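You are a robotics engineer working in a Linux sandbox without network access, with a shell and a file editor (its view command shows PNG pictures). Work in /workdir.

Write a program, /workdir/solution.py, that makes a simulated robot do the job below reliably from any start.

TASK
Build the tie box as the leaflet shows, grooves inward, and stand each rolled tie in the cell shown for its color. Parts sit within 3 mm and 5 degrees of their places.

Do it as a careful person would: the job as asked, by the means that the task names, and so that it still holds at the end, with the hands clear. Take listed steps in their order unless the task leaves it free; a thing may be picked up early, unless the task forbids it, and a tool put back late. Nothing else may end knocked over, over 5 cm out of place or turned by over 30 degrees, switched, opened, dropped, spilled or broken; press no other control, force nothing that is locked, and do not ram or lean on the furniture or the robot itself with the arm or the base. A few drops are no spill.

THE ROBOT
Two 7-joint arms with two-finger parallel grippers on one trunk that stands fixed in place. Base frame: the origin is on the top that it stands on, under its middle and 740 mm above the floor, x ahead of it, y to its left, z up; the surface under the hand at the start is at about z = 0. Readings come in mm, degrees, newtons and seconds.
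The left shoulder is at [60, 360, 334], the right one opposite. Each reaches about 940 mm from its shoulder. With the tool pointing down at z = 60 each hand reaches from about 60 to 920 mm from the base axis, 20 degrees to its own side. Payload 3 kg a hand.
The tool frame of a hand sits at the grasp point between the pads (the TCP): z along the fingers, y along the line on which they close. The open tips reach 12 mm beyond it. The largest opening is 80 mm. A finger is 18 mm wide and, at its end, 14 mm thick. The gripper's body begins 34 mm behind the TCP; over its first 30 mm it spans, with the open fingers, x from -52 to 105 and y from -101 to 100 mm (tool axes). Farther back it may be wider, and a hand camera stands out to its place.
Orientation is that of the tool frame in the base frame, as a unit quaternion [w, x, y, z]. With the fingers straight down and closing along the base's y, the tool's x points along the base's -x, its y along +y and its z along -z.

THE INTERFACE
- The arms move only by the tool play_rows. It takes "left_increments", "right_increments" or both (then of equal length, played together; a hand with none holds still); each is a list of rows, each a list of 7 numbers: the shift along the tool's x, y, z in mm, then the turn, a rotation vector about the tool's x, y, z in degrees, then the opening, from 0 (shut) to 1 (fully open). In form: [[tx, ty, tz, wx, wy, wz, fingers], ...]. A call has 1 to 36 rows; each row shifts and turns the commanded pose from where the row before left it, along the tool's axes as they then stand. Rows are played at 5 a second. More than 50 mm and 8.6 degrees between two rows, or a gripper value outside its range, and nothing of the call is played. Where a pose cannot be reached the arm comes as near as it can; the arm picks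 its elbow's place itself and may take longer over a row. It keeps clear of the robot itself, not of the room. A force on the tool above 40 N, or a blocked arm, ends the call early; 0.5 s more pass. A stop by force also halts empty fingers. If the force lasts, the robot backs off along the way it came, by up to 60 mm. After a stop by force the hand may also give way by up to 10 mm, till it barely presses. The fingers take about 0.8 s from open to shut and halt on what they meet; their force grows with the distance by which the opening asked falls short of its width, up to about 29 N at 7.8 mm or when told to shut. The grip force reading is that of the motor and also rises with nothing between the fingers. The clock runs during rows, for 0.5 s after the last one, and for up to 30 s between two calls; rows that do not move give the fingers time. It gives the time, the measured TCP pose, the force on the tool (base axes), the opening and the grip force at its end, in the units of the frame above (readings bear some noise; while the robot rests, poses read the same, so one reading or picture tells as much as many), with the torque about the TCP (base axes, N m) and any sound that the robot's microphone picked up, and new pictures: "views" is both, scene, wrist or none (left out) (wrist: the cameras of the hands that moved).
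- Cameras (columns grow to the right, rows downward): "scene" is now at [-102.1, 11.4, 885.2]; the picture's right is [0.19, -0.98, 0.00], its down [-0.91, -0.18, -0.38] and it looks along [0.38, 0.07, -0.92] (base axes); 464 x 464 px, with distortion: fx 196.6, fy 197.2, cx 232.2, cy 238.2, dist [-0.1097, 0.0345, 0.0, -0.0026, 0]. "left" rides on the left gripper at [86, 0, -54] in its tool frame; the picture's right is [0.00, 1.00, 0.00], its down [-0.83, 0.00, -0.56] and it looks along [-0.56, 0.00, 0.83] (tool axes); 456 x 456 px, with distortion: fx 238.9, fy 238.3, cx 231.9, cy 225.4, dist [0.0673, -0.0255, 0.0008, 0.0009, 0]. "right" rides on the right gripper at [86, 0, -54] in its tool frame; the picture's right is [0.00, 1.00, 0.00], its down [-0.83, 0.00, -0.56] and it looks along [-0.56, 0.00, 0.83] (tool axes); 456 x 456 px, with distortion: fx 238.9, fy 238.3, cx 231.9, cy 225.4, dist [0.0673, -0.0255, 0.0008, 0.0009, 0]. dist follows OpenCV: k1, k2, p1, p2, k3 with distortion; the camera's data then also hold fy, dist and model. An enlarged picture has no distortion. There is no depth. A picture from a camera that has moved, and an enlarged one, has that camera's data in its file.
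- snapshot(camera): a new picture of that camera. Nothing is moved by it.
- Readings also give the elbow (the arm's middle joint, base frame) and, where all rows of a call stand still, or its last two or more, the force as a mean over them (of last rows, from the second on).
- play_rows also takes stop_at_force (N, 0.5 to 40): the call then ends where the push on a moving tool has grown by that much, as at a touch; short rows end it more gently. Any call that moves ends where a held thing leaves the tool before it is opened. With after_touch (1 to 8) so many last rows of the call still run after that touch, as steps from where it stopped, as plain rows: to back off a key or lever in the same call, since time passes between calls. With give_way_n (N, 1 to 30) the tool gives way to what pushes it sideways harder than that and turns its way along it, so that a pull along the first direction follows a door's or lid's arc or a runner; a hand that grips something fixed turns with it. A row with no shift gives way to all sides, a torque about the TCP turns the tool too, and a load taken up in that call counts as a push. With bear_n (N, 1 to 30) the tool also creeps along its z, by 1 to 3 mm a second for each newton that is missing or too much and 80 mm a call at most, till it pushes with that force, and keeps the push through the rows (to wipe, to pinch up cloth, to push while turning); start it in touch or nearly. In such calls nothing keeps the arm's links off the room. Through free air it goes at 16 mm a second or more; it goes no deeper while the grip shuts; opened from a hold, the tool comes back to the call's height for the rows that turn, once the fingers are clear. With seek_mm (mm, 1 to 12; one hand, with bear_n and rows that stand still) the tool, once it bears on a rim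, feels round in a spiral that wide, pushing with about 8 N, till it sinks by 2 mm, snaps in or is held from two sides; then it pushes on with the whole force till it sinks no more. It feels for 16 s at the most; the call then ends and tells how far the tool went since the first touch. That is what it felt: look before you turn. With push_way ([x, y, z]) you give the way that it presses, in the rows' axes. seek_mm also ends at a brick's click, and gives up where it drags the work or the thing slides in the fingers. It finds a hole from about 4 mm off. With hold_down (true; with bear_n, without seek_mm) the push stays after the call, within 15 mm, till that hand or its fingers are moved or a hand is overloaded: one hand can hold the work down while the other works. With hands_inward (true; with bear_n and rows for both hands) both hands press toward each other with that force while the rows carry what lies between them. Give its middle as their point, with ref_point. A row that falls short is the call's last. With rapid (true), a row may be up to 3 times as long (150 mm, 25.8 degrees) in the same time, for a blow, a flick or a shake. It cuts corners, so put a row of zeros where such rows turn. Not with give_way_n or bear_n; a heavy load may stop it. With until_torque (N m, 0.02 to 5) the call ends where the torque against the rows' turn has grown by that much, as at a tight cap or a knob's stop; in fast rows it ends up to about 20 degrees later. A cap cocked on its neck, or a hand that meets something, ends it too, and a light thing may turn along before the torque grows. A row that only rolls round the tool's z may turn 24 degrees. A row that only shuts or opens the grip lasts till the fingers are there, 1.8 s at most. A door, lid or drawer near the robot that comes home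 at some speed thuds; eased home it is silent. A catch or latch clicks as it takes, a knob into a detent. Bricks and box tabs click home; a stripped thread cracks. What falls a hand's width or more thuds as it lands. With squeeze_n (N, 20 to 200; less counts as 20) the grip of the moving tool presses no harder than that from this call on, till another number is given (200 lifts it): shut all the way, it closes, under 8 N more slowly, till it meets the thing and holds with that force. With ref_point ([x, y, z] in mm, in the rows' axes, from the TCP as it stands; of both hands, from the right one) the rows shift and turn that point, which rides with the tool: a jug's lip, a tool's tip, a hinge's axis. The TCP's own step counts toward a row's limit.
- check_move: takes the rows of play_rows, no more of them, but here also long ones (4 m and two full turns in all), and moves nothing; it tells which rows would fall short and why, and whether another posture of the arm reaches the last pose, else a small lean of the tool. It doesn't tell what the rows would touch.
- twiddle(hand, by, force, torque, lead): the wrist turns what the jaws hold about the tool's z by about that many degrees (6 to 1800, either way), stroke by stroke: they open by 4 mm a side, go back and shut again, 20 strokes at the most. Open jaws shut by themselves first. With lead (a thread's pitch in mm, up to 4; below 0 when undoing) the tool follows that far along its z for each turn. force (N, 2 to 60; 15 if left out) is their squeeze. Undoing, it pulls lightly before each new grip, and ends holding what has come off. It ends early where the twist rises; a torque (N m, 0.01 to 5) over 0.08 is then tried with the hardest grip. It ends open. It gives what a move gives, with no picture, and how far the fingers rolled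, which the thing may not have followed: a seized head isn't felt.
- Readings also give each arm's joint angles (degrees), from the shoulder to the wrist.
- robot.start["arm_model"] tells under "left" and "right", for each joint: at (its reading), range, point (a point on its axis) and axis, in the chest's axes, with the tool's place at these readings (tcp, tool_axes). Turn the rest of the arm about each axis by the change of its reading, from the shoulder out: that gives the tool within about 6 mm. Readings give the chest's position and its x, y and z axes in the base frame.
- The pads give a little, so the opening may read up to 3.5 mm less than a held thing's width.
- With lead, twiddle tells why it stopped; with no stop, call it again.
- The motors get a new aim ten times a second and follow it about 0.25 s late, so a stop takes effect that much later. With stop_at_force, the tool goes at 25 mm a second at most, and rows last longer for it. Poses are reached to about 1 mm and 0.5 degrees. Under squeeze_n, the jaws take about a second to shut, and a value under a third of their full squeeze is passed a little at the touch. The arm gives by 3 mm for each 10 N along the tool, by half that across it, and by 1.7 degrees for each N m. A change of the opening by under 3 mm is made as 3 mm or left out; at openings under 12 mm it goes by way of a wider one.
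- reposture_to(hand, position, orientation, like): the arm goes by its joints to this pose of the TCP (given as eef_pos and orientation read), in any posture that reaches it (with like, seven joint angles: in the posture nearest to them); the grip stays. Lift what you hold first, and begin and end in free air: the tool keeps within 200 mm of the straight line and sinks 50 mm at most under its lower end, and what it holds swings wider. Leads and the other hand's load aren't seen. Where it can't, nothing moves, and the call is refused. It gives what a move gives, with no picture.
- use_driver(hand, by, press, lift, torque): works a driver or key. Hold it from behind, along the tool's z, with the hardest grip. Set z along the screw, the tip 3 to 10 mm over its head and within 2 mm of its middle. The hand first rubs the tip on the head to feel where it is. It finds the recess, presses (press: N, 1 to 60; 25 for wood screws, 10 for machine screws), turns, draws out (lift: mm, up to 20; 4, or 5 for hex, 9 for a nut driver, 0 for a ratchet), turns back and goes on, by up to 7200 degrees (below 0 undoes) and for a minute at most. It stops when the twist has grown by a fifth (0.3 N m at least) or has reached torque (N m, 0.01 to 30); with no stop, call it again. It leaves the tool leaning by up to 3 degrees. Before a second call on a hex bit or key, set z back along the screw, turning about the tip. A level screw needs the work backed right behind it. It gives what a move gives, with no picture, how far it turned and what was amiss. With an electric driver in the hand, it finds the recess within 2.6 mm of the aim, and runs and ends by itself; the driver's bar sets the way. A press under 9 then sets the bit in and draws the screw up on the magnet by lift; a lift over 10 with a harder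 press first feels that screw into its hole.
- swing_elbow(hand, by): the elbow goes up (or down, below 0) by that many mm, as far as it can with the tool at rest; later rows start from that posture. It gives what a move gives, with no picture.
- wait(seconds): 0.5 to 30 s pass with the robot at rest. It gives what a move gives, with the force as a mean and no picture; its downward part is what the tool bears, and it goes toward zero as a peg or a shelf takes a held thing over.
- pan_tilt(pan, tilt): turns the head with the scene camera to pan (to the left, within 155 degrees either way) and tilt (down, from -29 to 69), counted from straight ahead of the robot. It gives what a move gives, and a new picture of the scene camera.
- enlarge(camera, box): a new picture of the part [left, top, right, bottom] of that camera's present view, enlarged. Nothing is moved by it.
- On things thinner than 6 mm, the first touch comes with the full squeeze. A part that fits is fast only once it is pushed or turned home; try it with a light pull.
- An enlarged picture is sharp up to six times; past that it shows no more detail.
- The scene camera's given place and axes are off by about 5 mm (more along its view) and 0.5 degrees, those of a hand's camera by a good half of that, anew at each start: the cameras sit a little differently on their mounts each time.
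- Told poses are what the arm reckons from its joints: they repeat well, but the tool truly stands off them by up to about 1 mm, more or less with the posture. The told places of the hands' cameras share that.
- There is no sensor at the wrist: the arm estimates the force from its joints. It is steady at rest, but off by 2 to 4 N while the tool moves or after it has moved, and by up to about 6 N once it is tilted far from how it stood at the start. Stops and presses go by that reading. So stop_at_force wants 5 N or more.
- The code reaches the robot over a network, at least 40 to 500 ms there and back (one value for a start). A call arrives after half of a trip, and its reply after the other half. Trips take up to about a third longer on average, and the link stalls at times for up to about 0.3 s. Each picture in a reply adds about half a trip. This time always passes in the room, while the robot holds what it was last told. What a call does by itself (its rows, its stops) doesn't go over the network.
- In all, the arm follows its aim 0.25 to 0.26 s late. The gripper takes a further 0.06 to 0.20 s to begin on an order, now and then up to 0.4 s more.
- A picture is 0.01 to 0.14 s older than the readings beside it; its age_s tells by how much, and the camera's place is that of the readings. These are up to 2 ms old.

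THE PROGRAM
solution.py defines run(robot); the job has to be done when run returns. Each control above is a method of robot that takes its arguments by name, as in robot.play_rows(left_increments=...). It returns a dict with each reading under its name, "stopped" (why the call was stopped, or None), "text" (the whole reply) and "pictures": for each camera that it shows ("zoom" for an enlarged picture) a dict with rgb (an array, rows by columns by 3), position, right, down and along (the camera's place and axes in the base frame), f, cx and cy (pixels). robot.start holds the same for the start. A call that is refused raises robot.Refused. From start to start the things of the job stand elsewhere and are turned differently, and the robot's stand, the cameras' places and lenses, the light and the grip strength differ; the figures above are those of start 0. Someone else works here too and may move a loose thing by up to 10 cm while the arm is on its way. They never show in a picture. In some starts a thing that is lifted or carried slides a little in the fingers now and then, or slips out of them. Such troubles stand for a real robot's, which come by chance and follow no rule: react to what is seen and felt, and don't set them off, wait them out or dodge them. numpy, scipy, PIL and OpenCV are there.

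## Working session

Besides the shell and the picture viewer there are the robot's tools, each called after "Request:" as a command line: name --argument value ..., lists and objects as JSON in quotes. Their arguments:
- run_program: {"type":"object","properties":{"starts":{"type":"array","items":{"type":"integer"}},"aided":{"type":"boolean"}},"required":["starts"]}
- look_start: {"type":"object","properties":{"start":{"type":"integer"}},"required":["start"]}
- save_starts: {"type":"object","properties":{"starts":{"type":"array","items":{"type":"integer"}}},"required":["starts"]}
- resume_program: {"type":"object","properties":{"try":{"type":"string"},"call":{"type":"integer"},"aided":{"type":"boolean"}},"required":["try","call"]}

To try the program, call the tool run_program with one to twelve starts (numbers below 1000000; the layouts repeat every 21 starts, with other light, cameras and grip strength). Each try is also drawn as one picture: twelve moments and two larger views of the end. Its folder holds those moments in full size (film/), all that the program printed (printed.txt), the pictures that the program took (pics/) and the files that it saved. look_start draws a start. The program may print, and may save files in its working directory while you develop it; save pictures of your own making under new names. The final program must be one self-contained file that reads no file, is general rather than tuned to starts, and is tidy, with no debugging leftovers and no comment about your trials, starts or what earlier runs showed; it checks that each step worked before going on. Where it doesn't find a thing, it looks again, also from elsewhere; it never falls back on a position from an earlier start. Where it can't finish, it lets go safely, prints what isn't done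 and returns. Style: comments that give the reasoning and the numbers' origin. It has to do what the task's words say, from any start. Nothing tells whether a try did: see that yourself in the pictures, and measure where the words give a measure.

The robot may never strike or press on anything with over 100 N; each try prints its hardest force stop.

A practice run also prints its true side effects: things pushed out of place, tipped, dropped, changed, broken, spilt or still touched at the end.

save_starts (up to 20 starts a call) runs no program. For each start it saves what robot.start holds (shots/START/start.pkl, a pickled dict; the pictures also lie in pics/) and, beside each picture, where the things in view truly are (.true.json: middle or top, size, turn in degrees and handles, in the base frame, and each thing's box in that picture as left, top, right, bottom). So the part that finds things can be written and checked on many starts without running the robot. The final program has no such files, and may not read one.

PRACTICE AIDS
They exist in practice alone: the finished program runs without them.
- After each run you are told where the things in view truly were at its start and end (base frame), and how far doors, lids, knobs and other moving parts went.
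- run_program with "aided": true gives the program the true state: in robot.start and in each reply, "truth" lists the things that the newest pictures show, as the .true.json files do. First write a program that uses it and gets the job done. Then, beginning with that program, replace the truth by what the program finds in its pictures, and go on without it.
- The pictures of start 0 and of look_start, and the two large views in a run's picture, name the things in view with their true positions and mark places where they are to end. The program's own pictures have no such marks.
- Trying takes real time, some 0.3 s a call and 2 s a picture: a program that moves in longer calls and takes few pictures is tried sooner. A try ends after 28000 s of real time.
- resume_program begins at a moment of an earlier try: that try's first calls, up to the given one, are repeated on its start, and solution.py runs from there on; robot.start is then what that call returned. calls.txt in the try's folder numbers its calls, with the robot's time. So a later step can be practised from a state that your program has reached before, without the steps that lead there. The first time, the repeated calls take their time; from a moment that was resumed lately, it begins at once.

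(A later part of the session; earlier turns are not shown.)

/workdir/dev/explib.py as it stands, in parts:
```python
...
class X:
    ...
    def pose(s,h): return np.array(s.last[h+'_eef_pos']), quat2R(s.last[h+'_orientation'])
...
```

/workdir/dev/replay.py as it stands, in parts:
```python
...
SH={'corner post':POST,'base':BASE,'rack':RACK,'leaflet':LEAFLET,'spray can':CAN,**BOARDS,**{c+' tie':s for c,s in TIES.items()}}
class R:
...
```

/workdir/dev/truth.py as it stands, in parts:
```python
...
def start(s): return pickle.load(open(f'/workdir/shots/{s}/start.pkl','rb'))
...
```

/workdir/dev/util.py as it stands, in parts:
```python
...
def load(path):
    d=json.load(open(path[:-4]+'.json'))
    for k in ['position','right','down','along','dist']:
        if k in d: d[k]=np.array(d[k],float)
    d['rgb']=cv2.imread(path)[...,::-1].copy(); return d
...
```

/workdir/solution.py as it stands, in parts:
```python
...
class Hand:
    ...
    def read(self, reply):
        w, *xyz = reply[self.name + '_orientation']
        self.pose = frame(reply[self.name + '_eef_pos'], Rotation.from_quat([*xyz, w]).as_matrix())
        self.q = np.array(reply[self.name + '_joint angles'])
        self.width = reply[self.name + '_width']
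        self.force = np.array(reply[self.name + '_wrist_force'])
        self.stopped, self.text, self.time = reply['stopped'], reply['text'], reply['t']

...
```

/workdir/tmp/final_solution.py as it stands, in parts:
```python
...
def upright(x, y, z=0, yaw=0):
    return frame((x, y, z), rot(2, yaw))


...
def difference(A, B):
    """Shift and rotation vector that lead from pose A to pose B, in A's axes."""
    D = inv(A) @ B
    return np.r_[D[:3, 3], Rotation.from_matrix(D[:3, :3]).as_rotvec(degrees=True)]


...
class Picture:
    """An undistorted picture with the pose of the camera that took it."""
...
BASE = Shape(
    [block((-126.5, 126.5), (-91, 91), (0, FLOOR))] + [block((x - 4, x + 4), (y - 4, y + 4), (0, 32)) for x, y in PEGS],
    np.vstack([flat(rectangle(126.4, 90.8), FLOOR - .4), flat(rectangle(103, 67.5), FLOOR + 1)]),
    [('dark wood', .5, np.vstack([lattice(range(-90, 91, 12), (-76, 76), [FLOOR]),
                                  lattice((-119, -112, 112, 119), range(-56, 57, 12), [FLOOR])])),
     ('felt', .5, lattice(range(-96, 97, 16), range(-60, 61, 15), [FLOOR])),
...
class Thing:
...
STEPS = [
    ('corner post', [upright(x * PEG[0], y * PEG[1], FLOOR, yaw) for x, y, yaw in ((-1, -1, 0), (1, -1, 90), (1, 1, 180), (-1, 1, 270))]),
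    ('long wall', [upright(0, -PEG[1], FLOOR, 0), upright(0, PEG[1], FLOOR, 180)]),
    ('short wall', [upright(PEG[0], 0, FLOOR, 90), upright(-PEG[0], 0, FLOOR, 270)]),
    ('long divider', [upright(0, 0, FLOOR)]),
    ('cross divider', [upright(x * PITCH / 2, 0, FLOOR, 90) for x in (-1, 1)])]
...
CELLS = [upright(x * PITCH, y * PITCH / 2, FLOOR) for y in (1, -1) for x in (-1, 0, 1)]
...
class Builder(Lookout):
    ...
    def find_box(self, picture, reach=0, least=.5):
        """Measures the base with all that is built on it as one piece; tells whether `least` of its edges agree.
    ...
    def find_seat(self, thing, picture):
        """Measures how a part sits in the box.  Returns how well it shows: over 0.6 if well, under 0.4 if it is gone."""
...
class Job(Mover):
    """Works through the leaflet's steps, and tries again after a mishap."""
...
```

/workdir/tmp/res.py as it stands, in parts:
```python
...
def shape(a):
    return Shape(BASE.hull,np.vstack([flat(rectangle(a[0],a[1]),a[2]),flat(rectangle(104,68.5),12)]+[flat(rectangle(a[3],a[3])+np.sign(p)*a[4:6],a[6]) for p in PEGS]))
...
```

View /workdir/tmp/end48.png

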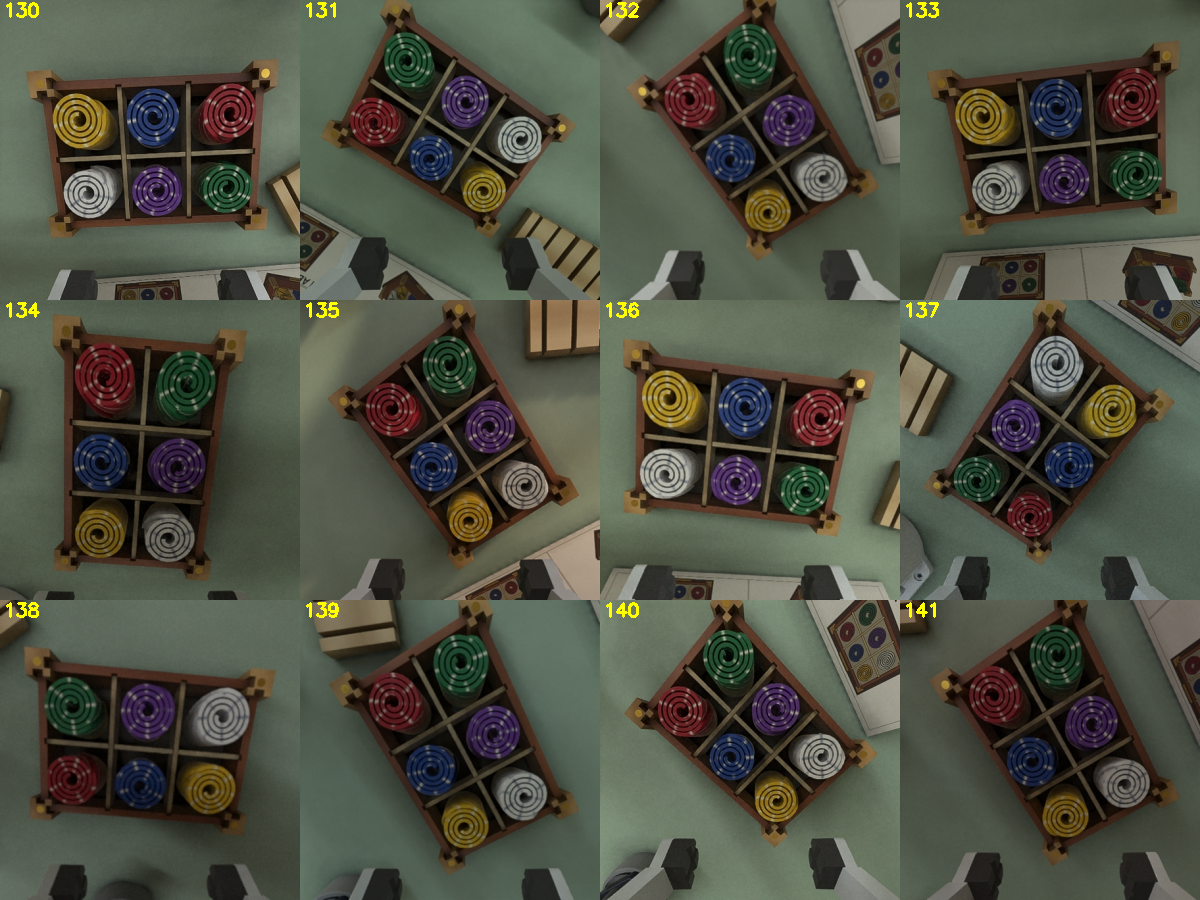

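Request:
run_program --starts '[142,143,144,145,146,147,148,149,150]'

```text
start 142: the program ran to its end; ended at 1312 s after 1052 calls; force stops 0; side effects: none; picture: runs/049_start142/film.png
truly, at the start (base frame, mm): tie box base middle [222.0, 293.0, 16.0], turned 89.0 degrees; corner post middle [189.0, 84.0, 30.0], turned -173.0 degrees; corner post middle [81.0, 184.0, 30.0], turned -16.0 degrees; corner post middle [349.0, -211.0, 30.0], turned 60.0 degrees; corner post middle [137.0, -161.0, 30.0], turned -132.0 degrees; long wall middle [262.0, 676.0, 33.0], turned 16.0 degrees; long wall middle [272.0, 641.0, 33.0], turned 16.0 degrees; long divider middle [282.0, 606.0, 31.0], turned 16.0 degrees; short wall middle [292.0, 572.0, 33.0], turned 16.0 degrees; short wall middle [302.0, 537.0, 33.0], turned 16.0 degrees; cross divider middle [311.0, 503.0, 31.0], turned 16.0 degrees; cross divider middle [321.0, 468.0, 31.0], turned 16.0 degrees; red silk tie middle [417.0, -91.0, 38.0], turned -95.0 degrees; blue silk tie middle [272.0, 85.0, 38.0], turned -52.0 degrees; yellow silk tie middle [227.0, -21.0, 38.0], turned -37.0 degrees; green silk tie middle [428.0, 11.0, 38.0], turned -107.0 degrees
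truly, at the end (base frame, mm): tie box base middle [242.0, 95.0, 16.0], turned 82.0 degrees; corner post middle [183.0, 212.0, 48.0], turned -99.0 degrees; corner post middle [328.0, 193.0, 48.0], turned 172.0 degrees; corner post middle [154.0, -3.0, 48.0], turned -7.0 degrees; corner post middle [299.0, -23.0, 48.0], turned 82.0 degrees; long wall middle [314.0, 85.0, 43.0], turned 82.0 degrees; long wall middle [168.0, 104.0, 43.0], turned -98.0 degrees; long divider middle [241.0, 94.0, 41.0], turned -98.0 degrees; short wall middle [226.0, -13.0, 43.0], turned -8.0 degrees; short wall middle [255.0, 202.0, 43.0], turned 172.0 degrees; cross divider middle [236.0, 59.0, 41.0], turned -8.0 degrees; cross divider middle [246.0, 129.0, 41.0], turned -8.0 degrees; red silk tie middle [266.0, 20.0, 56.0], turned -148.0 degrees; blue silk tie middle [277.0, 91.0, 56.0], turned -44.0 degrees; yellow silk tie middle [285.0, 161.0, 56.0], turned 61.0 degrees; green silk tie middle [196.0, 30.0, 56.0], turned 35.0 degrees
the right arm was stopped: stopped (right hand): the held thing left the tool; the commanded pose is now the measured one; looking again
the corner post does not go in; looking again
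The box is built and each tie stands in its cell.

start 143: the program ran to its end; ended at 1151 s after 676 calls; force stops 0; side effects: none; picture: runs/049_start143/film.png
truly, at the start (base frame, mm): tie box base middle [319.0, 154.0, 16.0], turned -90.0 degrees; corner post middle [187.0, -70.0, 30.0], turned 50.0 degrees; corner post middle [143.0, 26.0, 30.0], turned -178.0 degrees; corner post middle [257.0, -163.0, 30.0], turned -168.0 degrees; corner post middle [549.0, -185.0, 30.0], turned 34.0 degrees; long wall middle [362.0, 542.0, 33.0], turned -21.0 degrees; long wall middle [349.0, 508.0, 33.0], turned -21.0 degrees; long divider middle [336.0, 475.0, 31.0], turned -21.0 degrees; short wall middle [324.0, 441.0, 33.0], turned -21.0 degrees; short wall middle [311.0, 408.0, 33.0], turned -21.0 degrees; cross divider middle [298.0, 374.0, 31.0], turned -21.0 degrees; cross divider middle [285.0, 340.0, 31.0], turned -21.0 degrees; red silk tie middle [161.0, -252.0, 38.0], turned 94.0 degrees; blue silk tie middle [164.0, 92.0, 38.0], turned 31.0 degrees; yellow silk tie middle [412.0, -399.0, 38.0], turned 114.0 degrees; green silk tie middle [187.0, -378.0, 38.0], turned -2.0 degrees
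truly, at the end (base frame, mm): tie box base middle [318.0, 154.0, 16.0], turned -90.0 degrees; corner post middle [391.0, 45.0, 48.0], turned 90.0 degrees; corner post middle [246.0, 263.0, 48.0], turned -91.0 degrees; corner post middle [245.0, 46.0, 48.0], turned 0.0 degrees; corner post middle [392.0, 262.0, 48.0], turned 179.0 degrees; long wall middle [245.0, 154.0, 43.0], turned -90.0 degrees; long wall middle [391.0, 153.0, 43.0], turned 90.0 degrees; long divider middle [318.0, 154.0, 41.0], turned -90.0 degrees; short wall middle [318.0, 45.0, 43.0], turned 0.0 degrees; short wall middle [319.0, 263.0, 43.0], turned 180.0 degrees; cross divider middle [318.0, 189.0, 41.0], turned 0.0 degrees; cross divider middle [318.0, 118.0, 41.0], turned 180.0 degrees; red silk tie middle [283.0, 224.0, 56.0], turned -42.0 degrees; blue silk tie middle [282.0, 154.0, 56.0], turned 150.0 degrees; yellow silk tie middle [282.0, 83.0, 56.0], turned -156.0 degrees; green silk tie middle [353.0, 224.0, 56.0], turned 25.0 degrees
The box is built and each tie stands in its cell.

start 144: the program ran to its end; ended at 946 s after 676 calls; force stops 0; side effects: none; picture: runs/049_start144/film.png
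truly, at the start (base frame, mm): tie box base middle [319.0, 204.0, 16.0], turned -99.0 degrees; corner post middle [315.0, -49.0, 30.0], turned 90.0 degrees; corner post middle [416.0, -279.0, 30.0], turned 66.0 degrees; corner post middle [173.0, 145.0, 30.0], turned -100.0 degrees; corner post middle [164.0, -240.0, 30.0], turned -146.0 degrees; long wall middle [317.0, 604.0, 33.0], turned -22.0 degrees; long wall middle [303.0, 570.0, 33.0], turned -22.0 degrees; long divider middle [289.0, 537.0, 31.0], turned -22.0 degrees; short wall middle [276.0, 504.0, 33.0], turned -22.0 degrees; short wall middle [262.0, 470.0, 33.0], turned -22.0 degrees; cross divider middle [249.0, 437.0, 31.0], turned -22.0 degrees; cross divider middle [235.0, 404.0, 31.0], turned -22.0 degrees; red silk tie middle [232.0, -33.0, 38.0], turned -37.0 degrees; blue silk tie middle [396.0, -23.0, 38.0], turned -131.0 degrees; yellow silk tie middle [498.0, -246.0, 38.0], turned -180.0 degrees; green silk tie middle [399.0, -194.0, 38.0], turned 161.0 degrees
truly, at the end (base frame, mm): tie box base middle [302.0, 180.0, 16.0], turned -99.0 degrees; corner post middle [248.0, 299.0, 48.0], turned -100.0 degrees; corner post middle [356.0, 61.0, 48.0], turned 80.0 degrees; corner post middle [392.0, 275.0, 48.0], turned 171.0 degrees; corner post middle [212.0, 85.0, 48.0], turned -9.0 degrees; long wall middle [229.0, 192.0, 43.0], turned -99.0 degrees; long wall middle [375.0, 168.0, 43.0], turned 81.0 degrees; long divider middle [302.0, 180.0, 41.0], turned -100.0 degrees; short wall middle [320.0, 287.0, 43.0], turned 170.0 degrees; short wall middle [284.0, 72.0, 43.0], turned -9.0 degrees; cross divider middle [308.0, 215.0, 41.0], turned -9.0 degrees; cross divider middle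 [296.0, 145.0, 41.0], turned -9.0 degrees; red silk tie middle [278.0, 255.0, 56.0], turned -121.0 degrees; blue silk tie middle [267.0, 185.0, 56.0], turned 55.0 degrees; yellow silk tie middle [255.0, 116.0, 56.0], turned -144.0 degrees; green silk tie middle [349.0, 244.0, 56.0], turned 166.0 degrees
The box is built and each tie stands in its cell.

start 145: the program ran to its end; ended at 921 s after 654 calls; force stops 0; side effects: none; picture: runs/049_start145/film.png
truly, at the start (base frame, mm): tie box base middle [330.0, 212.0, 16.0], turned -91.0 degrees; corner post middle [59.0, -242.0, 30.0], turned 6.0 degrees; corner post middle [88.0, -40.0, 30.0], turned 161.0 degrees; corner post middle [335.0, -221.0, 30.0], turned -41.0 degrees; corner post middle [312.0, 26.0, 30.0], turned 139.0 degrees; long wall middle [286.0, 634.0, 33.0], turned 15.0 degrees; long wall middle [295.0, 599.0, 33.0], turned 15.0 degrees; long divider middle [304.0, 564.0, 31.0], turned 15.0 degrees; short wall middle [314.0, 530.0, 33.0], turned 15.0 degrees; short wall middle [323.0, 495.0, 33.0], turned 15.0 degrees; cross divider middle [333.0, 460.0, 31.0], turned 15.0 degrees; cross divider middle [342.0, 425.0, 31.0], turned 15.0 degrees; red silk tie middle [353.0, -97.0, 38.0], turned 73.0 degrees; blue silk tie middle [160.0, 277.0, 38.0], turned -111.0 degrees; yellow silk tie middle [571.0, -195.0, 38.0], turned -172.0 degrees; green silk tie middle [433.0, 26.0, 38.0], turned 19.0 degrees
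truly, at the end (base frame, mm): tie box base middle [330.0, 212.0, 16.0], turned -91.0 degrees; corner post middle [259.0, 322.0, 48.0], turned -92.0 degrees; corner post middle [405.0, 319.0, 48.0], turned 179.0 degrees; corner post middle [401.0, 102.0, 48.0], turned 89.0 degrees; corner post middle [254.0, 105.0, 48.0], turned -1.0 degrees; long wall middle [403.0, 210.0, 43.0], turned 89.0 degrees; long wall middle [257.0, 213.0, 43.0], turned -91.0 degrees; long divider middle [330.0, 212.0, 41.0], turned -92.0 degrees; short wall middle [332.0, 320.0, 43.0], turned 179.0 degrees; short wall middle [327.0, 103.0, 43.0], turned -1.0 degrees; cross divider middle [331.0, 247.0, 41.0], turned -1.0 degrees; cross divider middle [329.0, 176.0, 41.0], turned -1.0 degrees; red silk tie middle [297.0, 283.0, 56.0], turned -138.0 degrees; blue silk tie middle [294.0, 213.0, 56.0], turned 142.0 degrees; yellow silk tie middle [294.0, 142.0, 56.0], turned 52.0 degrees; green silk tie middle [368.0, 282.0, 56.0], turned 18.0 degrees
the right arm cannot go there: it found no way there; nothing moved; looking again
The box is built and each tie stands in its cell.

start 146: the program ran to its end; ended at 1154 s after 808 calls; force stops 0; side effects: none; picture: runs/049_start146/film.png
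truly, at the start (base frame, mm): tie box base middle [233.0, 252.0, 16.0], turned -88.0 degrees; corner post middle [60.0, 215.0, 30.0], turned -10.0 degrees; corner post middle [398.0, 258.0, 30.0], turned 86.0 degrees; corner post middle [414.0, 149.0, 30.0], turned 116.0 degrees; corner post middle [50.0, 137.0, 30.0], turned 52.0 degrees; long wall middle [182.0, 673.0, 33.0], turned -25.0 degrees; long wall middle [167.0, 640.0, 33.0], turned -25.0 degrees; long divider middle [151.0, 608.0, 31.0], turned -25.0 degrees; short wall middle [136.0, 575.0, 33.0], turned -25.0 degrees; short wall middle [120.0, 543.0, 33.0], turned -25.0 degrees; cross divider middle [105.0, 510.0, 31.0], turned -25.0 degrees; cross divider middle [90.0, 478.0, 31.0], turned -25.0 degrees; red silk tie middle [314.0, 7.0, 38.0], turned -71.0 degrees; blue silk tie middle [404.0, -127.0, 38.0], turned -30.0 degrees; yellow silk tie middle [64.0, -98.0, 38.0], turned 48.0 degrees; green silk tie middle [257.0, -172.0, 38.0], turned 40.0 degrees
truly, at the end (base frame, mm): tie box base middle [293.0, 107.0, 16.0], turned -89.0 degrees; corner post middle [369.0, -1.0, 48.0], turned 91.0 degrees; corner post middle [364.0, 217.0, 48.0], turned -178.0 degrees; corner post middle [222.0, -4.0, 48.0], turned 1.0 degrees; corner post middle [218.0, 214.0, 48.0], turned -89.0 degrees; long wall middle [367.0, 108.0, 43.0], turned 91.0 degrees; long wall middle [219.0, 105.0, 43.0], turned -89.0 degrees; long divider middle [294.0, 106.0, 41.0], turned 91.0 degrees; short wall middle [291.0, 215.0, 43.0], turned -179.0 degrees; short wall middle [296.0, -2.0, 43.0], turned 1.0 degrees; cross divider middle [295.0, 71.0, 41.0], turned -179.0 degrees; cross divider middle [293.0, 142.0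, 41.0], turned -179.0 degrees; red silk tie middle [256.0, 177.0, 56.0], turned -70.0 degrees; blue silk tie middle [258.0, 106.0, 56.0], turned 16.0 degrees; yellow silk tie middle [260.0, 35.0, 56.0], turned 44.0 degrees; green silk tie middle [328.0, 178.0, 56.0], turned 38.0 degrees
the right arm cannot go there: it falls short; looking again
the right arm was stopped: stopped (right hand): the held thing left the tool; the commanded pose is now the measured one; looking again
the left arm was stopped: stopped (left hand): the held thing left the tool; the commanded pose is now the measured one; looking again
The box is built and each tie stands in its cell.

start 147: the program ran to its end; ended at 945 s after 668 calls; force stops 0; side effects: none; picture: runs/049_start147/film.png
truly, at the start (base frame, mm): tie box base middle [250.0, 160.0, 16.0], turned -88.0 degrees; corner post middle [451.0, -249.0, 30.0], turned 171.0 degrees; corner post middle [42.0, 163.0, 30.0], turned -38.0 degrees; corner post middle [506.0, -265.0, 30.0], turned 143.0 degrees; corner post middle [431.0, -12.0, 30.0], turned 69.0 degrees; long wall middle [268.0, 572.0, 33.0], turned 24.0 degrees; long wall middle [283.0, 539.0, 33.0], turned 24.0 degrees; long divider middle [298.0, 506.0, 31.0], turned 24.0 degrees; short wall middle [312.0, 474.0, 33.0], turned 24.0 degrees; short wall middle [327.0, 441.0, 33.0], turned 24.0 degrees; cross divider middle [342.0, 408.0, 31.0], turned 24.0 degrees; cross divider middle [357.0, 375.0, 31.0], turned 24.0 degrees; red silk tie middle [372.0, -37.0, 38.0], turned -178.0 degrees; blue silk tie middle [214.0, -342.0, 38.0], turned 130.0 degrees; yellow silk tie middle [200.0, -96.0, 38.0], turned 9.0 degrees; green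 silk tie middle [351.0, -130.0, 38.0], turned 119.0 degrees
truly, at the end (base frame, mm): tie box base middle [273.0, 128.0, 16.0], turned -87.0 degrees; corner post middle [341.0, 240.0, 48.0], turned -177.0 degrees; corner post middle [195.0, 233.0, 48.0], turned -89.0 degrees; corner post middle [352.0, 24.0, 48.0], turned 93.0 degrees; corner post middle [206.0, 16.0, 48.0], turned 4.0 degrees; long wall middle [346.0, 133.0, 43.0], turned 93.0 degrees; long wall middle [200.0, 124.0, 43.0], turned -87.0 degrees; long divider middle [272.0, 128.0, 41.0], turned -87.0 degrees; short wall middle [267.0, 237.0, 43.0], turned -177.0 degrees; short wall middle [278.0, 20.0, 43.0], turned 3.0 degrees; cross divider middle [270.0, 164.0, 41.0], turned 3.0 degrees; cross divider middle [275.0, 93.0, 41.0], turned 3.0 degrees; red silk tie middle [233.0, 197.0, 56.0], turned -100.0 degrees; blue silk tie middle [237.0, 126.0, 56.0], turned -32.0 degrees; yellow silk tie middle [241.0, 55.0, 56.0], turned -63.0 degrees; green silk tie middle [305.0, 201.0, 56.0], turned 152.0 degrees
The box is built and each tie stands in its cell.

start 148: the program ran to its end; ended at 1474 s after 940 calls; force stops 0; side effects: none; picture: runs/049_start148/film.png
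truly, at the start (base frame, mm): tie box base middle [248.0, 124.0, 16.0], turned -113.0 degrees; corner post middle [271.0, -78.0, 30.0], turned -92.0 degrees; corner post middle [399.0, -108.0, 30.0], turned -172.0 degrees; corner post middle [94.0, -98.0, 30.0], turned 119.0 degrees; corner post middle [231.0, -146.0, 30.0], turned -16.0 degrees; long wall middle [276.0, 550.0, 33.0], turned -9.0 degrees; long wall middle [271.0, 515.0, 33.0], turned -9.0 degrees; long divider middle [265.0, 479.0, 31.0], turned -9.0 degrees; short wall middle [259.0, 444.0, 33.0], turned -9.0 degrees; short wall middle [254.0, 408.0, 33.0], turned -9.0 degrees; cross divider middle [248.0, 372.0, 31.0], turned -9.0 degrees; cross divider middle [242.0, 337.0, 31.0], turned -9.0 degrees; red silk tie middle [515.0, -304.0, 38.0], turned -62.0 degrees; blue silk tie middle [261.0, -331.0, 38.0], turned -110.0 degrees; yellow silk tie middle [415.0, -275.0, 38.0], turned 18.0 degrees; green silk tie middle [444.0, -43.0, 38.0], turned -171.0 degrees
truly, at the end (base frame, mm): tie box base middle [289.0, 126.0, 16.0], turned -116.0 degrees; corner post middle [176.0, 60.0, 48.0], turned -25.0 degrees; corner post middle [271.0, 256.0, 48.0], turned -116.0 degrees; corner post middle [402.0, 192.0, 48.0], turned 154.0 degrees; corner post middle [307.0, -3.0, 48.0], turned 64.0 degrees; long wall middle [223.0, 159.0, 43.0], turned -116.0 degrees; long wall middle [355.0, 95.0, 43.0], turned 64.0 degrees; long divider middle [289.0, 127.0, 41.0], turned -116.0 degrees; short wall middle [336.0, 224.0, 43.0], turned 154.0 degrees; short wall middle [241.0, 29.0, 43.0], turned -26.0 degrees; cross divider middle [305.0, 159.0, 41.0], turned -26.0 degrees; cross divider middle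 [273.0, 95.0, 41.0], turned -26.0 degrees; red silk tie middle [287.0, 207.0, 56.0], turned 92.0 degrees; blue silk tie middle [257.0, 143.0, 56.0], turned 149.0 degrees; yellow silk tie middle [226.0, 78.0, 56.0], turned 36.0 degrees; green silk tie middle [353.0, 175.0, 56.0], turned -47.0 degrees
the left arm was stopped: stopped (left hand): the held thing left the tool; the commanded pose is now the measured one; looking again
the left arm was stopped: stopped (left hand): the held thing left the tool; the commanded pose is now the measured one; looking again
lost sight of the box; looking again
the left arm cannot go there: it falls short; looking again
the left arm cannot go there: it falls short; looking again
The box is built and each tie stands in its cell.

start 149: the program ran to its end; ended at 989 s after 667 calls; force stops 0; side effects: none; picture: runs/049_start149/film.png
truly, at the start (base frame, mm): tie box base middle [281.0, 215.0, 16.0], turned -97.0 degrees; corner post middle [419.0, 96.0, 30.0], turned 21.0 degrees; corner post middle [44.0, 165.0, 30.0], turned 89.0 degrees; corner post middle [301.0, -216.0, 30.0], turned 149.0 degrees; corner post middle [405.0, -29.0, 30.0], turned -80.0 degrees; long wall middle [360.0, 601.0, 33.0], turned -34.0 degrees; long wall middle [340.0, 571.0, 33.0], turned -34.0 degrees; long divider middle [320.0, 541.0, 31.0], turned -34.0 degrees; short wall middle [300.0, 511.0, 33.0], turned -34.0 degrees; short wall middle [280.0, 481.0, 33.0], turned -34.0 degrees; cross divider middle [260.0, 451.0, 31.0], turned -34.0 degrees; cross divider middle [239.0, 422.0, 31.0], turned -34.0 degrees; red silk tie middle [234.0, -325.0, 38.0], turned 16.0 degrees; blue silk tie middle [104.0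, -47.0, 38.0], turned -120.0 degrees; yellow silk tie middle [268.0, -111.0, 38.0], turned -99.0 degrees; green silk tie middle [161.0, -160.0, 38.0], turned -88.0 degrees
truly, at the end (base frame, mm): tie box base middle [309.0, 188.0, 16.0], turned -96.0 degrees; corner post middle [225.0, 87.0, 48.0], turned -6.0 degrees; corner post middle [393.0, 288.0, 48.0], turned 173.0 degrees; corner post middle [370.0, 71.0, 48.0], turned 84.0 degrees; corner post middle [248.0, 304.0, 48.0], turned -96.0 degrees; long wall middle [381.0, 180.0, 43.0], turned 84.0 degrees; long wall middle [236.0, 196.0, 43.0], turned -96.0 degrees; long divider middle [309.0, 188.0, 41.0], turned -96.0 degrees; short wall middle [297.0, 79.0, 43.0], turned -6.0 degrees; short wall middle [320.0, 296.0, 43.0], turned 174.0 degrees; cross divider middle [305.0, 152.0, 41.0], turned 174.0 degrees; cross divider middle [312.0, 223.0, 41.0], turned -6.0 degrees; red silk tie middle [281.0, 262.0, 56.0], turned -66.0 degrees; blue silk tie middle [273.0, 192.0, 56.0], turned -126.0 degrees; yellow silk tie middle [265.0, 121.0, 56.0], turned -121.0 degrees; green silk tie middle [352.0, 255.0, 56.0], turned -80.0 degrees
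The box is built and each tie stands in its cell.

start 150: the program ran to its end; ended at 1074 s after 672 calls; force stops 0; side effects: none; picture: runs/049_start150/film.png
truly, at the start (base frame, mm): tie box base middle [301.0, 207.0, 16.0], turned -93.0 degrees; corner post middle [436.0, -73.0, 30.0], turned -50.0 degrees; corner post middle [442.0, 67.0, 30.0], turned 140.0 degrees; corner post middle [410.0, -194.0, 30.0], turned 65.0 degrees; corner post middle [45.0, -80.0, 30.0], turned -57.0 degrees; long wall middle [201.0, 629.0, 33.0], turned 21.0 degrees; long wall middle [214.0, 596.0, 33.0], turned 21.0 degrees; long divider middle [226.0, 562.0, 31.0], turned 21.0 degrees; short wall middle [239.0, 528.0, 33.0], turned 21.0 degrees; short wall middle [252.0, 494.0, 33.0], turned 21.0 degrees; cross divider middle [264.0, 461.0, 31.0], turned 21.0 degrees; cross divider middle [277.0, 427.0, 31.0], turned 21.0 degrees; red silk tie middle [267.0, -266.0, 38.0], turned -169.0 degrees; blue silk tie middle [113.0, 238.0, 38.0], turned 173.0 degrees; yellow silk tie middle [508.0, -152.0, 38.0], turned -142.0 degrees; green silk tie middle [137.0, -31.0, 38.0], turned 176.0 degrees
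truly, at the end (base frame, mm): tie box base middle [321.0, 185.0, 16.0], turned -93.0 degrees; corner post middle [241.0, 81.0, 48.0], turned -3.0 degrees; corner post middle [254.0, 298.0, 48.0], turned -94.0 degrees; corner post middle [400.0, 289.0, 48.0], turned 177.0 degrees; corner post middle [388.0, 72.0, 48.0], turned 87.0 degrees; long wall middle [394.0, 180.0, 43.0], turned 87.0 degrees; long wall middle [247.0, 189.0, 43.0], turned -93.0 degrees; long divider middle [320.0, 185.0, 41.0], turned -94.0 degrees; short wall middle [327.0, 293.0, 43.0], turned 177.0 degrees; short wall middle [314.0, 76.0, 43.0], turned -3.0 degrees; cross divider middle [322.0, 220.0, 41.0], turned -4.0 degrees; cross divider middle [317.0, 149.0, 41.0], turned -3.0 degrees; red silk tie middle [289.0, 258.0, 56.0], turned 142.0 degrees; blue silk tie middle [285.0, 187.0, 56.0], turned 110.0 degrees; yellow silk tie middle [279.0, 115.0, 56.0], turned -100.0 degrees; green silk tie middle [361.0, 254.0, 56.0], turned 23.0 degrees
The box is built and each tie stands in its cell.
```

```bash
cd /workdir && python - <<'E'
import re
s=open('tmp/truth48.py').read()
D='''D={
142:"242 95 82;183 212 -99;328 193 172;154 -3 -7;299 -23 82;314 85 82;168 104 -98;241 94 -98;226 -13 -8;255 202 172;236 59 -8;246 129 -8;266 20;277 91;285 161;196 30",
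143:"318 154 -90;391 45 90;246 263 -91;245 46 0;392 262 179;245 154 -90;391 153 90;318 154 -90;318 45 0;319 263 180;318 189 0;318 118 180;283 224;282 154;282 83;353 224",
144:"302 180 -99;248 299 -100;356 61 80;392 275 171;212 85 -9;229 192 -99;375 168 81;302 180 -100;320 287 170;284 72 -9;308 215 -9;296 145 -9;278 255;267 185;255 116;349 244",
145:"330 212 -91;259 322 -92;405 319 179;401 102 89;254 105 -1;403 210 89;257 213 -91;330 212 -92;332 320 179;327 103 -1;331 247 -1;329 176 -1;297 283;294 213;294 142;368 282",
146:"293 107 -89;369 -1 91;364 217 -178;222 -4 1;218 214 -89;367 108 91;219 105 -89;294 106 91;291 215 -179;296 -2 1;295 71 -179;293 142 -179;256 177;258 106;260 35;328 178",
147:"273 128 -87;341 240 -177;195 233 -89;352 24 93;206 16 4;346 133 93;200 124 -87;272 128 -87;267 237 -177;278 20 3;270 164 3;275 93 3;233 197;237 126;241 55;305 201",
148:"289 126 -116;176 60 -25;271 256 -116;402 192 154;307 -3 64;223 159 -116;355 95 64;289 127 -116;336 224 154;241 29 -26;305 159 -26;273 95 -26;287 207;257 143;226 78;353 175",
149:"309 188 -96;225 87 -6;393 288 173;370 71 84;248 304 -96;381 180 84;236 196 -96;309 188 -96;297 79 -6;320 296 174;305 152 174;312 223 -6;281 262;273 192;265 121;352 255",
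150:"321 185 -93;241 81 -3;254 298 -94;400 289 177;388 72 87;394 180 87;247 189 -93;320 185 -94;327 293 177;314 76 -3;322 220 -4;317 149 -3;289 258;285 187;279 115;361 254"}
'''
exec(re.sub(r'D=\{.*?\}\n',lambda m:D,s,1,re.S))
import cv2,glob,numpy as np
ims=[]
for s in range(142,151):
    im=cv2.imread(max(glob.glob(f'/workdir/runs/049_start{s}/pics/*_zoom.png'),key=lambda f:int(f.split('/')[-1].split('_')[0]))); h,w=im.shape[:2]; k=300/max(h,w)
    im=cv2.resize(im,None,fx=k,fy=k,interpolation=cv2.INTER_AREA); c=np.zeros((300,300,3),np.uint8); c[:im.shape[0],:im.shape[1]]=im[:300,:300]
    cv2.putText(c,str(s),(3,16),0,.6,(0,255,255),2); ims.append(c)
cv2.imwrite('/workdir/tmp/end49.png',np.vstack([np.hstack(ims[i:i+3]) for i in (0,3,6)]))
E
grep -c "left the tool" runs/04[89]_*/printed.txt | grep -v ':0'; cmp solution.py runs/049_start150/solution.py && echo same
```

```text
142 2.1 mm short 1 deg post
143 1.1 mm short 1 deg post
144 1.3 mm short 1 deg post
145 1.4 mm red 1 deg post
146 1.5 mm cross 1 deg post
147 1.3 mm cross 2 deg post
148 2.0 mm red 1 deg post
149 1.5 mm post 1 deg post
150 3.0 mm yellow 1 deg post
runs/048_start130/printed.txt:1
runs/048_start134/printed.txt:2
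runs/048_start135/printed.txt:1
runs/048_start137/printed.txt:5
runs/048_start138/printed.txt:1
runs/049_start142/printed.txt:1
runs/049_start146/printed.txt:2
runs/049_start148/printed.txt:2
same
<stdin>:14: DeprecationWarning: 'count' is passed as positional argument
```

View /workdir/tmp/end49.png

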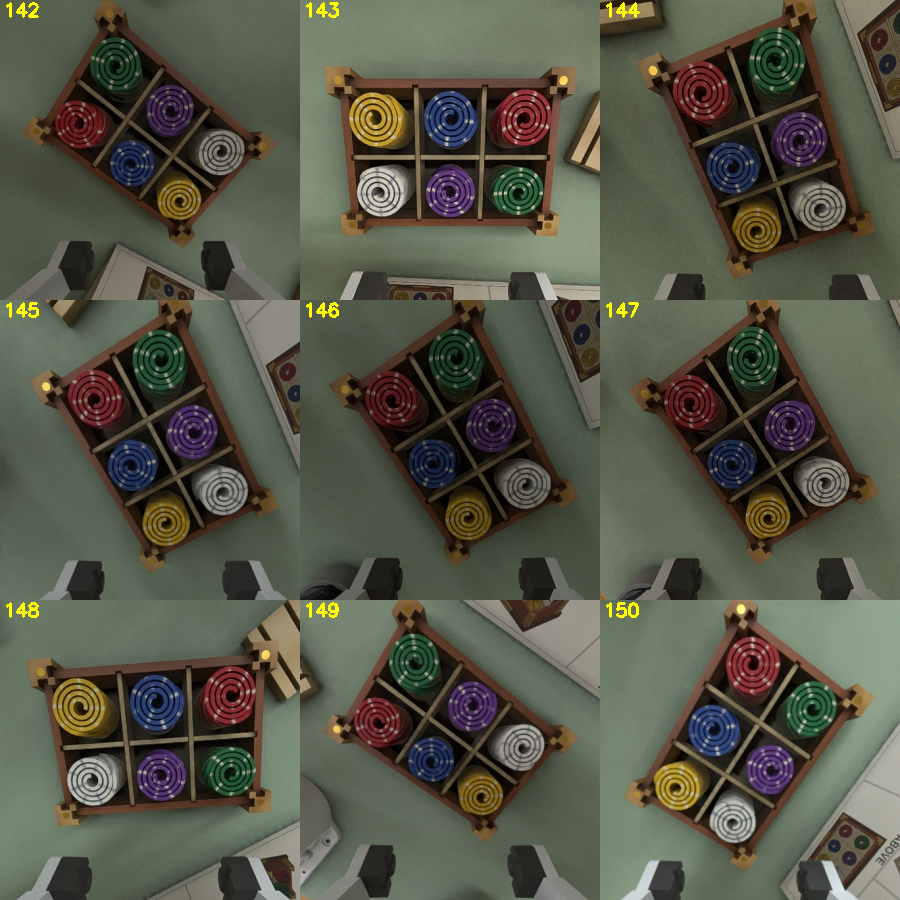

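```bash
cd /workdir && cat > tmp/tieerr.py <<'E'
import numpy as np,re,io,contextlib
np.set_printoptions(precision=2,suppress=True)
with contextlib.redirect_stdout(io.StringIO()): exec(open('/workdir/tmp/truth48.py').read())
D.update({
142:"242 95 82;183 212 -99;328 193 172;154 -3 -7;299 -23 82;314 85 82;168 104 -98;241 94 -98;226 -13 -8;255 202 172;236 59 -8;246 129 -8;266 20;277 91;285 161;196 30",
143:"318 154 -90;391 45 90;246 263 -91;245 46 0;392 262 179;245 154 -90;391 153 90;318 154 -90;318 45 0;319 263 180;318 189 0;318 118 180;283 224;282 154;282 83;353 224",
144:"302 180 -99;248 299 -100;356 61 80;392 275 171;212 85 -9;229 192 -99;375 168 81;302 180 -100;320 287 170;284 72 -9;308 215 -9;296 145 -9;278 255;267 185;255 116;349 244",
145:"330 212 -91;259 322 -92;405 319 179;401 102 89;254 105 -1;403 210 89;257 213 -91;330 212 -92;332 320 179;327 103 -1;331 247 -1;329 176 -1;297 283;294 213;294 142;368 282",
146:"293 107 -89;369 -1 91;364 217 -178;222 -4 1;218 214 -89;367 108 91;219 105 -89;294 106 91;291 215 -179;296 -2 1;295 71 -179;293 142 -179;256 177;258 106;260 35;328 178",
147:"273 128 -87;341 240 -177;195 233 -89;352 24 93;206 16 4;346 133 93;200 124 -87;272 128 -87;267 237 -177;278 20 3;270 164 3;275 93 3;233 197;237 126;241 55;305 201",
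148:"289 126 -116;176 60 -25;271 256 -116;402 192 154;307 -3 64;223 159 -116;355 95 64;289 127 -116;336 224 154;241 29 -26;305 159 -26;273 95 -26;287 207;257 143;226 78;353 175",
149:"309 188 -96;225 87 -6;393 288 173;370 71 84;248 304 -96;381 180 84;236 196 -96;309 188 -96;297 79 -6;320 296 174;305 152 174;312 223 -6;281 262;273 192;265 121;352 255",
150:"321 185 -93;241 81 -3;254 298 -94;400 289 177;388 72 87;394 180 87;247 189 -93;320 185 -94;327 293 177;314 76 -3;322 220 -4;317 149 -3;289 258;285 187;279 115;361 254"})
Y=dict(zip(range(130,151),[[41,79,172,179],[74,-17,-77,-20],[108,-102,-90,-176],[-73,105,126,-165],[-176,-95,93,-135],[118,-104,-84,117],[99,67,158,78],[-149,-123,-5,-125],[31,-155,135,-34],[168,3,-169,102],[13,132,27,94],[149,19,-84,17],[-148,-44,61,35],[-42,150,-156,25],[-121,55,-144,166],[-138,142,52,18],[-70,16,44,38],[-100,-32,-63,152],[92,149,36,-47],[-66,-126,-121,-80],[142,110,-100,23]]))
rows=[];BASES={}
for s,t in D.items():
    r=[list(map(float,x.split())) for x in t.split(';')]; b=r[0]; z=np.array([p[0]+1j*p[1] for p in r]); u=np.exp(1j*np.radians(b[2]))
    m=np.array([0]+[min((x[0]+1j*x[1] for x in g),key=lambda c:abs((zz-z[0])/u-c)) for zz,g in zip(z[1:],G)])
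    c=z[:9].mean()*.7+z[0]*.3; u=((z[:9]-c)*m[:9].conj()).sum(); u/=abs(u); BASES[s]=c,u
    for k in range(4):
        e=z[12+k]-c-u*m[12+k]; rows.append((s,k,e,e/u,e/np.exp(1j*np.radians(Y[s][k]))))
if __name__=='__main__':
    for i,n in ((2,'robot'),(3,'box'),(4,'tie')):
        e=np.array([r[i] for r in rows]); print(n,'mean',e.mean().round(2),'sd',e.real.std().round(2),e.imag.std().round(2),[e[k::4].mean().round(2) for k in range(4)])
    print(np.sort(np.abs(e))[-12:],np.sqrt((np.abs(e)**2).mean()))
E
python tmp/tieerr.py; grep -n "def find_roll" -A 26 src/e_vision.py; grep -n "TIES *=" -B3 -A4 src/d_things.py; grep -n "find_roll" src/*.py
```

```text
robot mean (-0.49-3.14j) sd 3.37 7.03 [np.complex128(-0.6-3.07j), np.complex128(-0.55-3.09j), np.complex128(-0.54-3.21j), np.complex128(-0.29-3.21j)]
box mean (3.76-0.11j) sd 7.5 0.73 [np.complex128(3.72+0.01j), np.complex128(3.73-0.43j), np.complex128(3.84-0.09j), np.complex128(3.75+0.08j)]
tie mean (-0.85-0.34j) sd 5.76 6.08 [np.complex128(0.42j), np.complex128(-3.15-0.58j), np.complex128(-0.07-0.87j), np.complex128(-0.18-0.34j)]
[9.09 9.09 9.15 9.26 9.28 9.29 9.33 9.45 9.47 9.51 9.52 9.89] 8.42303719630215
218:def find_roll(picture, pose, reach, solids):
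219-    """Finds the middle of a tie's top, round which the lines of its spiral run, within `reach` mm of the pose.
220-
221-    Returns the pose and how well the edges there run round it: 0.55 to 0.8 on a tie, under 0.25 elsewhere.
222-    """
223-    step, radius = .5, 22
224-    span = np.arange(-reach - radius, reach + radius + .1, step)
225-    points = apply(pose, lattice(span, span, [75]))
226-    pixels = picture.pixels(points)
227-    top = np.log(picture.sample(picture.rgb.max(-1), pixels) + 3).reshape(len(span), -1)
228-    slope = np.stack(np.gradient(cv2.GaussianBlur(top, (0, 0), 1.2)), -1) @ (1, 1j)
229-    seen = (picture.inside(pixels) & ~covered(picture, points, solids, 1)).reshape(top.shape)
230-    around = lattice(*[np.arange(-radius, radius + .1, step)] * 2, [0]) @ (1, 1j, 0)
231-    band = (np.abs(around) > 6) & (np.abs(around) < radius)
232-    kernel = (band * np.exp(-2j * np.angle(around))).reshape(round(len(around) ** .5), -1) / band.sum()
233-    scores = fftconvolve(seen * slope ** 2 / (np.abs(slope) ** 2 + .02 ** 2), kernel, 'valid').real
234-    # A spiral's curves have their centres on a small circle, so the peak is smoothed over that.
235-    best = np.array(np.unravel_index(cv2.GaussianBlur(scores, (0, 0), 1.5 / step).argmax(), scores.shape))
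236-    return pose @ frame((*(best * step - reach), 0)), scores.max()
237-
238-
239-def calibrate(camera, pictures, base, solids, camera_spread, base_spread):
240-    """Finds how the camera truly sits, from pictures of the base, and corrects the base's pose with it."""
241-    matches = []
242-    for picture in pictures:
243-        pose = search(picture, BASE, base.pose, (34, 34, 0, 0, 0, 5), solids)[1]
244-        pose = search(picture, BASE, pose, (8, 8, 10, 0, 0, 1), solids)[1]
106-POST_END_FOR_END = rot(2, 90) @ rot(0, 180)    # leaves its grooves where they were
107-BOARDS = {'long wall': wall(204, (-PITCH / 2, PITCH / 2)), 'short wall': wall(133, (0,)),
108-          'long divider': divider(213, (-PITCH / 2, PITCH / 2), 1), 'cross divider': divider(142, (0,), -1)}
109:TIES = {colour: cylinder(26, 75, [(colour, 1, core(18, (10, 40, 70))), (colour, -.7, ring(circle(40, 12), (10, 70)))])
110-        for colour in ('red', 'blue', 'yellow', 'green', 'purple', 'white')}
111-BASE = Shape(
112-    [block((-126.5, 126.5), (-91, 91), (0, FLOOR))] + [block((x - 4, x + 4), (y - 4, y + 4), (0, 32)) for x, y in PEGS],
113-    np.vstack([flat(rectangle(126.4, 90.8), FLOOR - .4), flat(rectangle(103, 67.5), FLOOR + 1)]),
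src/e_vision.py:218:def find_roll(picture, pose, reach, solids):
src/g_look.py:113:            pose, score = find_roll(picture, thing.pose, reach, solids)
src/h_build.py:92:            pose, score = find_roll(picture, thing.pose, 10, solids)
```

```bash
cd /workdir && sed -i 's/\[:9\]/[:10]/g' tmp/tieerr.py && python tmp/tieerr.py; cat runs/049_start150/pics/$(ls runs/049_start150/pics | grep zoom.json | sort -n | tail -1); echo; sed -n 1,40p dev/replay.py
```

```text
robot mean (-0.19+0.02j) sd 0.66 0.64 [np.complex128(-0.3+0.09j), np.complex128(-0.24+0.07j), np.complex128(-0.23-0.04j), np.complex128(-0.03j)]
box mean (0.14-0.1j) sd 0.58 0.73 [np.complex128(0.11+0.02j), np.complex128(0.12-0.42j), np.complex128(0.22-0.07j), np.complex128(0.13+0.08j)]
tie mean (0.18+0.03j) sd 0.55 0.74 [np.complex128(0.2+0.07j), np.complex128(0.1+0.13j), np.complex128(0.23-0.06j), np.complex128(0.2-0.04j)]
[1.28 1.31 1.35 1.43 1.47 1.64 1.67 1.69 1.74 1.79 1.96 2.35] 0.9435333292310987
{"position": [318.6, 185.4, 315.2], "right": [0.8662, 0.4997, 0.0001], "down": [0.4866, -0.8436, 0.2271], "along": [0.1136, -0.1967, -0.9739], "f": 330.8, "cx": 216.5, "cy": 301.9, "age_s": 0.068}
import sys,glob,pickle,builtins; sys.path.insert(0,'/workdir/dev')
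builtins.log=print
from util import *; from truth import *; from draw import *
SH={'corner post':POST,'base':BASE,'rack':RACK,'leaflet':LEAFLET,'spray can':CAN,**BOARDS,**{c+' tie':s for c,s in TIES.items()}}
class R:
    Refused=RuntimeError
class Run:
    def __init__(s,run):
        s.dir=f'/workdir/runs/{run}'; s.st={}; f=open(s.dir+'/states.pkl','rb')
        fs=sorted(glob.glob(s.dir+'/pics/*zoom.png'),key=lambda f:int(f.split('/')[-1].split('_')[0]))
        ds=[]
        while True:
            try: ds.append(pickle.load(f))
            except EOFError: break
        for fn,d in zip(fs[len(fs)-len(ds):] if len(fs)>=len(ds) else fs,ds):
            d['file']=fn; s.st[d['call']]=d
        s.start=start(0)
    @functools.cache
    def green(s,name):
        r=R(); r.start={'pictures':{name:load(glob.glob(s.dir+f'/pics/000_{name}.png')[0])}}; return Camera(r,name).green
    def at(s,call):
        d=s.st[call]; r=R(); r.start=s.start; j=Job(r); p=Picture(load(d['file']),green=s.green(d['hand'] or 'scene')); p.pose=d['pose']; p.told=d['told']; p.spheres=d['spheres']
        p.screens=[(Solid(a,b,c),m) for a,b,c,m in d['screens']]
        for n,T,place,seat in d['things']:
            t=Thing(n,SH[n],T); t.place,t.seat=place,seat; j.things.append(t)
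            if n in('base','rack','leaflet'): setattr(j,n,t)
        hand=None
        for h,(T,q,w,held,ih) in zip(j.hands,d['hands']):
            h.pose,h.q,h.width,h.in_hand=T,q,w,ih
            if held: h.held=Thing(held,SH[held],T@ih)
            if h.name==d['hand']: hand=h
        for h,g in zip(j.hands,d.get('gripped',[])): h.gripped=g
        return j,hand,p
def show(j,h,p,scale=2):
    ts=[j.base]+j.seated()
    if h and h.held: h.held.pose=h.pose@h.in_hand; ts.append(h.held)
    return draw(p,ts,scale)
import io,zlib
def snapshot(run,call=None):
    """the job as it was at a SNAP line (the last one by default)"""
```

```bash
cd /workdir && cat > tmp/tiemeas.py <<'E'
import sys; sys.path[:0]=['/workdir/dev','/workdir/tmp']
import tieerr
from replay import *
builtins.log=lambda *a:None
errs=[];pw=[]
for s,(c,u) in tieerr.BASES.items():
    d=glob.glob(f'/workdir/runs/04[89]_start{s}')[0]
    p=Picture(load(max(glob.glob(d+'/pics/*_zoom.png'),key=lambda f:int(f.split('/')[-1].split('_')[0]))))
    r=R(); r.start=start(0); j=Job(r); j.base=Thing('base',BASE,upright(c.real,c.imag,0,np.degrees(np.angle(u)))); j.things=[j.base]
    for n,pl in STEPS+[(k+' tie',[T]) for k,T in zip('green purple white red blue yellow'.split(),CELLS)]:
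        for T in pl: t=Thing(n,SH[n],j.base.pose@T); t.place=t.seat=T; j.things.append(t)
    ok=j.find_box(p,6,.6) and j.find_box(p,0,.6); m={}
    for t in j.things[-6:]:
        sc=j.find_seat(t,p); e=difference(t.place,t.seat); m[t.name[:-4]]=e[0]+1j*e[1] if sc>.6 else np.nan
    tr=[x[3] for x in tieerr.rows if x[0]==s]; e=[m[k]-x for k,x in zip('red blue yellow green'.split(),tr)]; errs+=e; pw+=[m['purple'],m['white']]
    print(s,ok,'purple %.1f white %.1f'%(abs(m['purple']),abs(m['white'])),'measure-truth',np.abs(e).round(1))
print(np.sqrt(np.mean(np.abs(errs)**2)),np.abs(errs).max(),np.abs(pw).max())
E
python tmp/tiemeas.py
```

```text
130 True purple 1.1 white 1.6 measure-truth [2.1 1.3 1.1 1. ]
131 True purple 0.5 white 0.5 measure-truth [0.9 0.9 0.9 0. ]
132 True purple 1.1 white 1.1 measure-truth [0.6 0.1 0.3 0.4]
133 False purple 2.7 white 0.0 measure-truth [4.5 3.1 2.  3.7]
134 True purple 0.0 white 2.1 measure-truth [1.  0.5 0.4 0.7]
135 True purple 0.5 white 0.7 measure-truth [0.6 0.7 0.6 1. ]
136 True purple 0.0 white 0.0 measure-truth [0.6 0.4 0.5 0.9]
137 True purple 1.6 white 1.4 measure-truth [1.  0.5 0.4 1. ]
138 True purple 0.7 white 1.0 measure-truth [0.5 0.8 0.1 0.2]
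139 True purple 1.1 white 0.0 measure-truth [0.9 0.8 1.  0.9]
140 True purple 0.5 white 0.5 measure-truth [0.5 0.6 0.1 0.6]
141 True purple 0.5 white 1.0 measure-truth [1.6 0.3 0.6 1. ]
142 True purple 1.1 white 1.0 measure-truth [1.  0.6 0.5 1.5]
143 True purple 1.4 white 0.0 measure-truth [0.7 0.2 0.7 0.9]
144 True purple 1.1 white 1.5 measure-truth [0.1 0.8 0.4 0.3]
145 True purple 0.5 white 1.8 measure-truth [0.6 0.7 1.1 0.6]
146 True purple 1.4 white 1.1 measure-truth [0.2 0.5 1.  0.8]
147 True purple 1.1 white 1.0 measure-truth [1.2 1.1 0.6 0.9]
148 True purple 0.5 white 1.1 measure-truth [0.7 0.7 0.7 0.7]
149 True purple 1.6 white 1.4 measure-truth [1.  0.9 1.1 0.5]
150 True purple 1.4 white 0.0 measure-truth [1.1 0.6 1.7 0.9]
1.0989653931829795 4.542230656515852 2.6925824035672727
```

```bash
cd /workdir && sed -i 's/ok=j.find_box(p,6,.6) and j.find_box(p,0,.6)/[j.find_box(p,k,.3) for k in (10,5,3)]; ok=j.find_box(p,0,.6)/' tmp/tiemeas.py && python tmp/tiemeas.py | grep -E "^133|False|^[01]\."; cmp solution.py runs/049_start150/solution.py && cmp solution.py tmp/final_solution.py && echo final-is-the-one-run
```

```text
133 True purple 1.1 white 0.5 measure-truth [0.4 0.6 0.4 0.9]
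0.8126715404861233 2.144832673778129 2.0615528128088787
final-is-the-one-run
```

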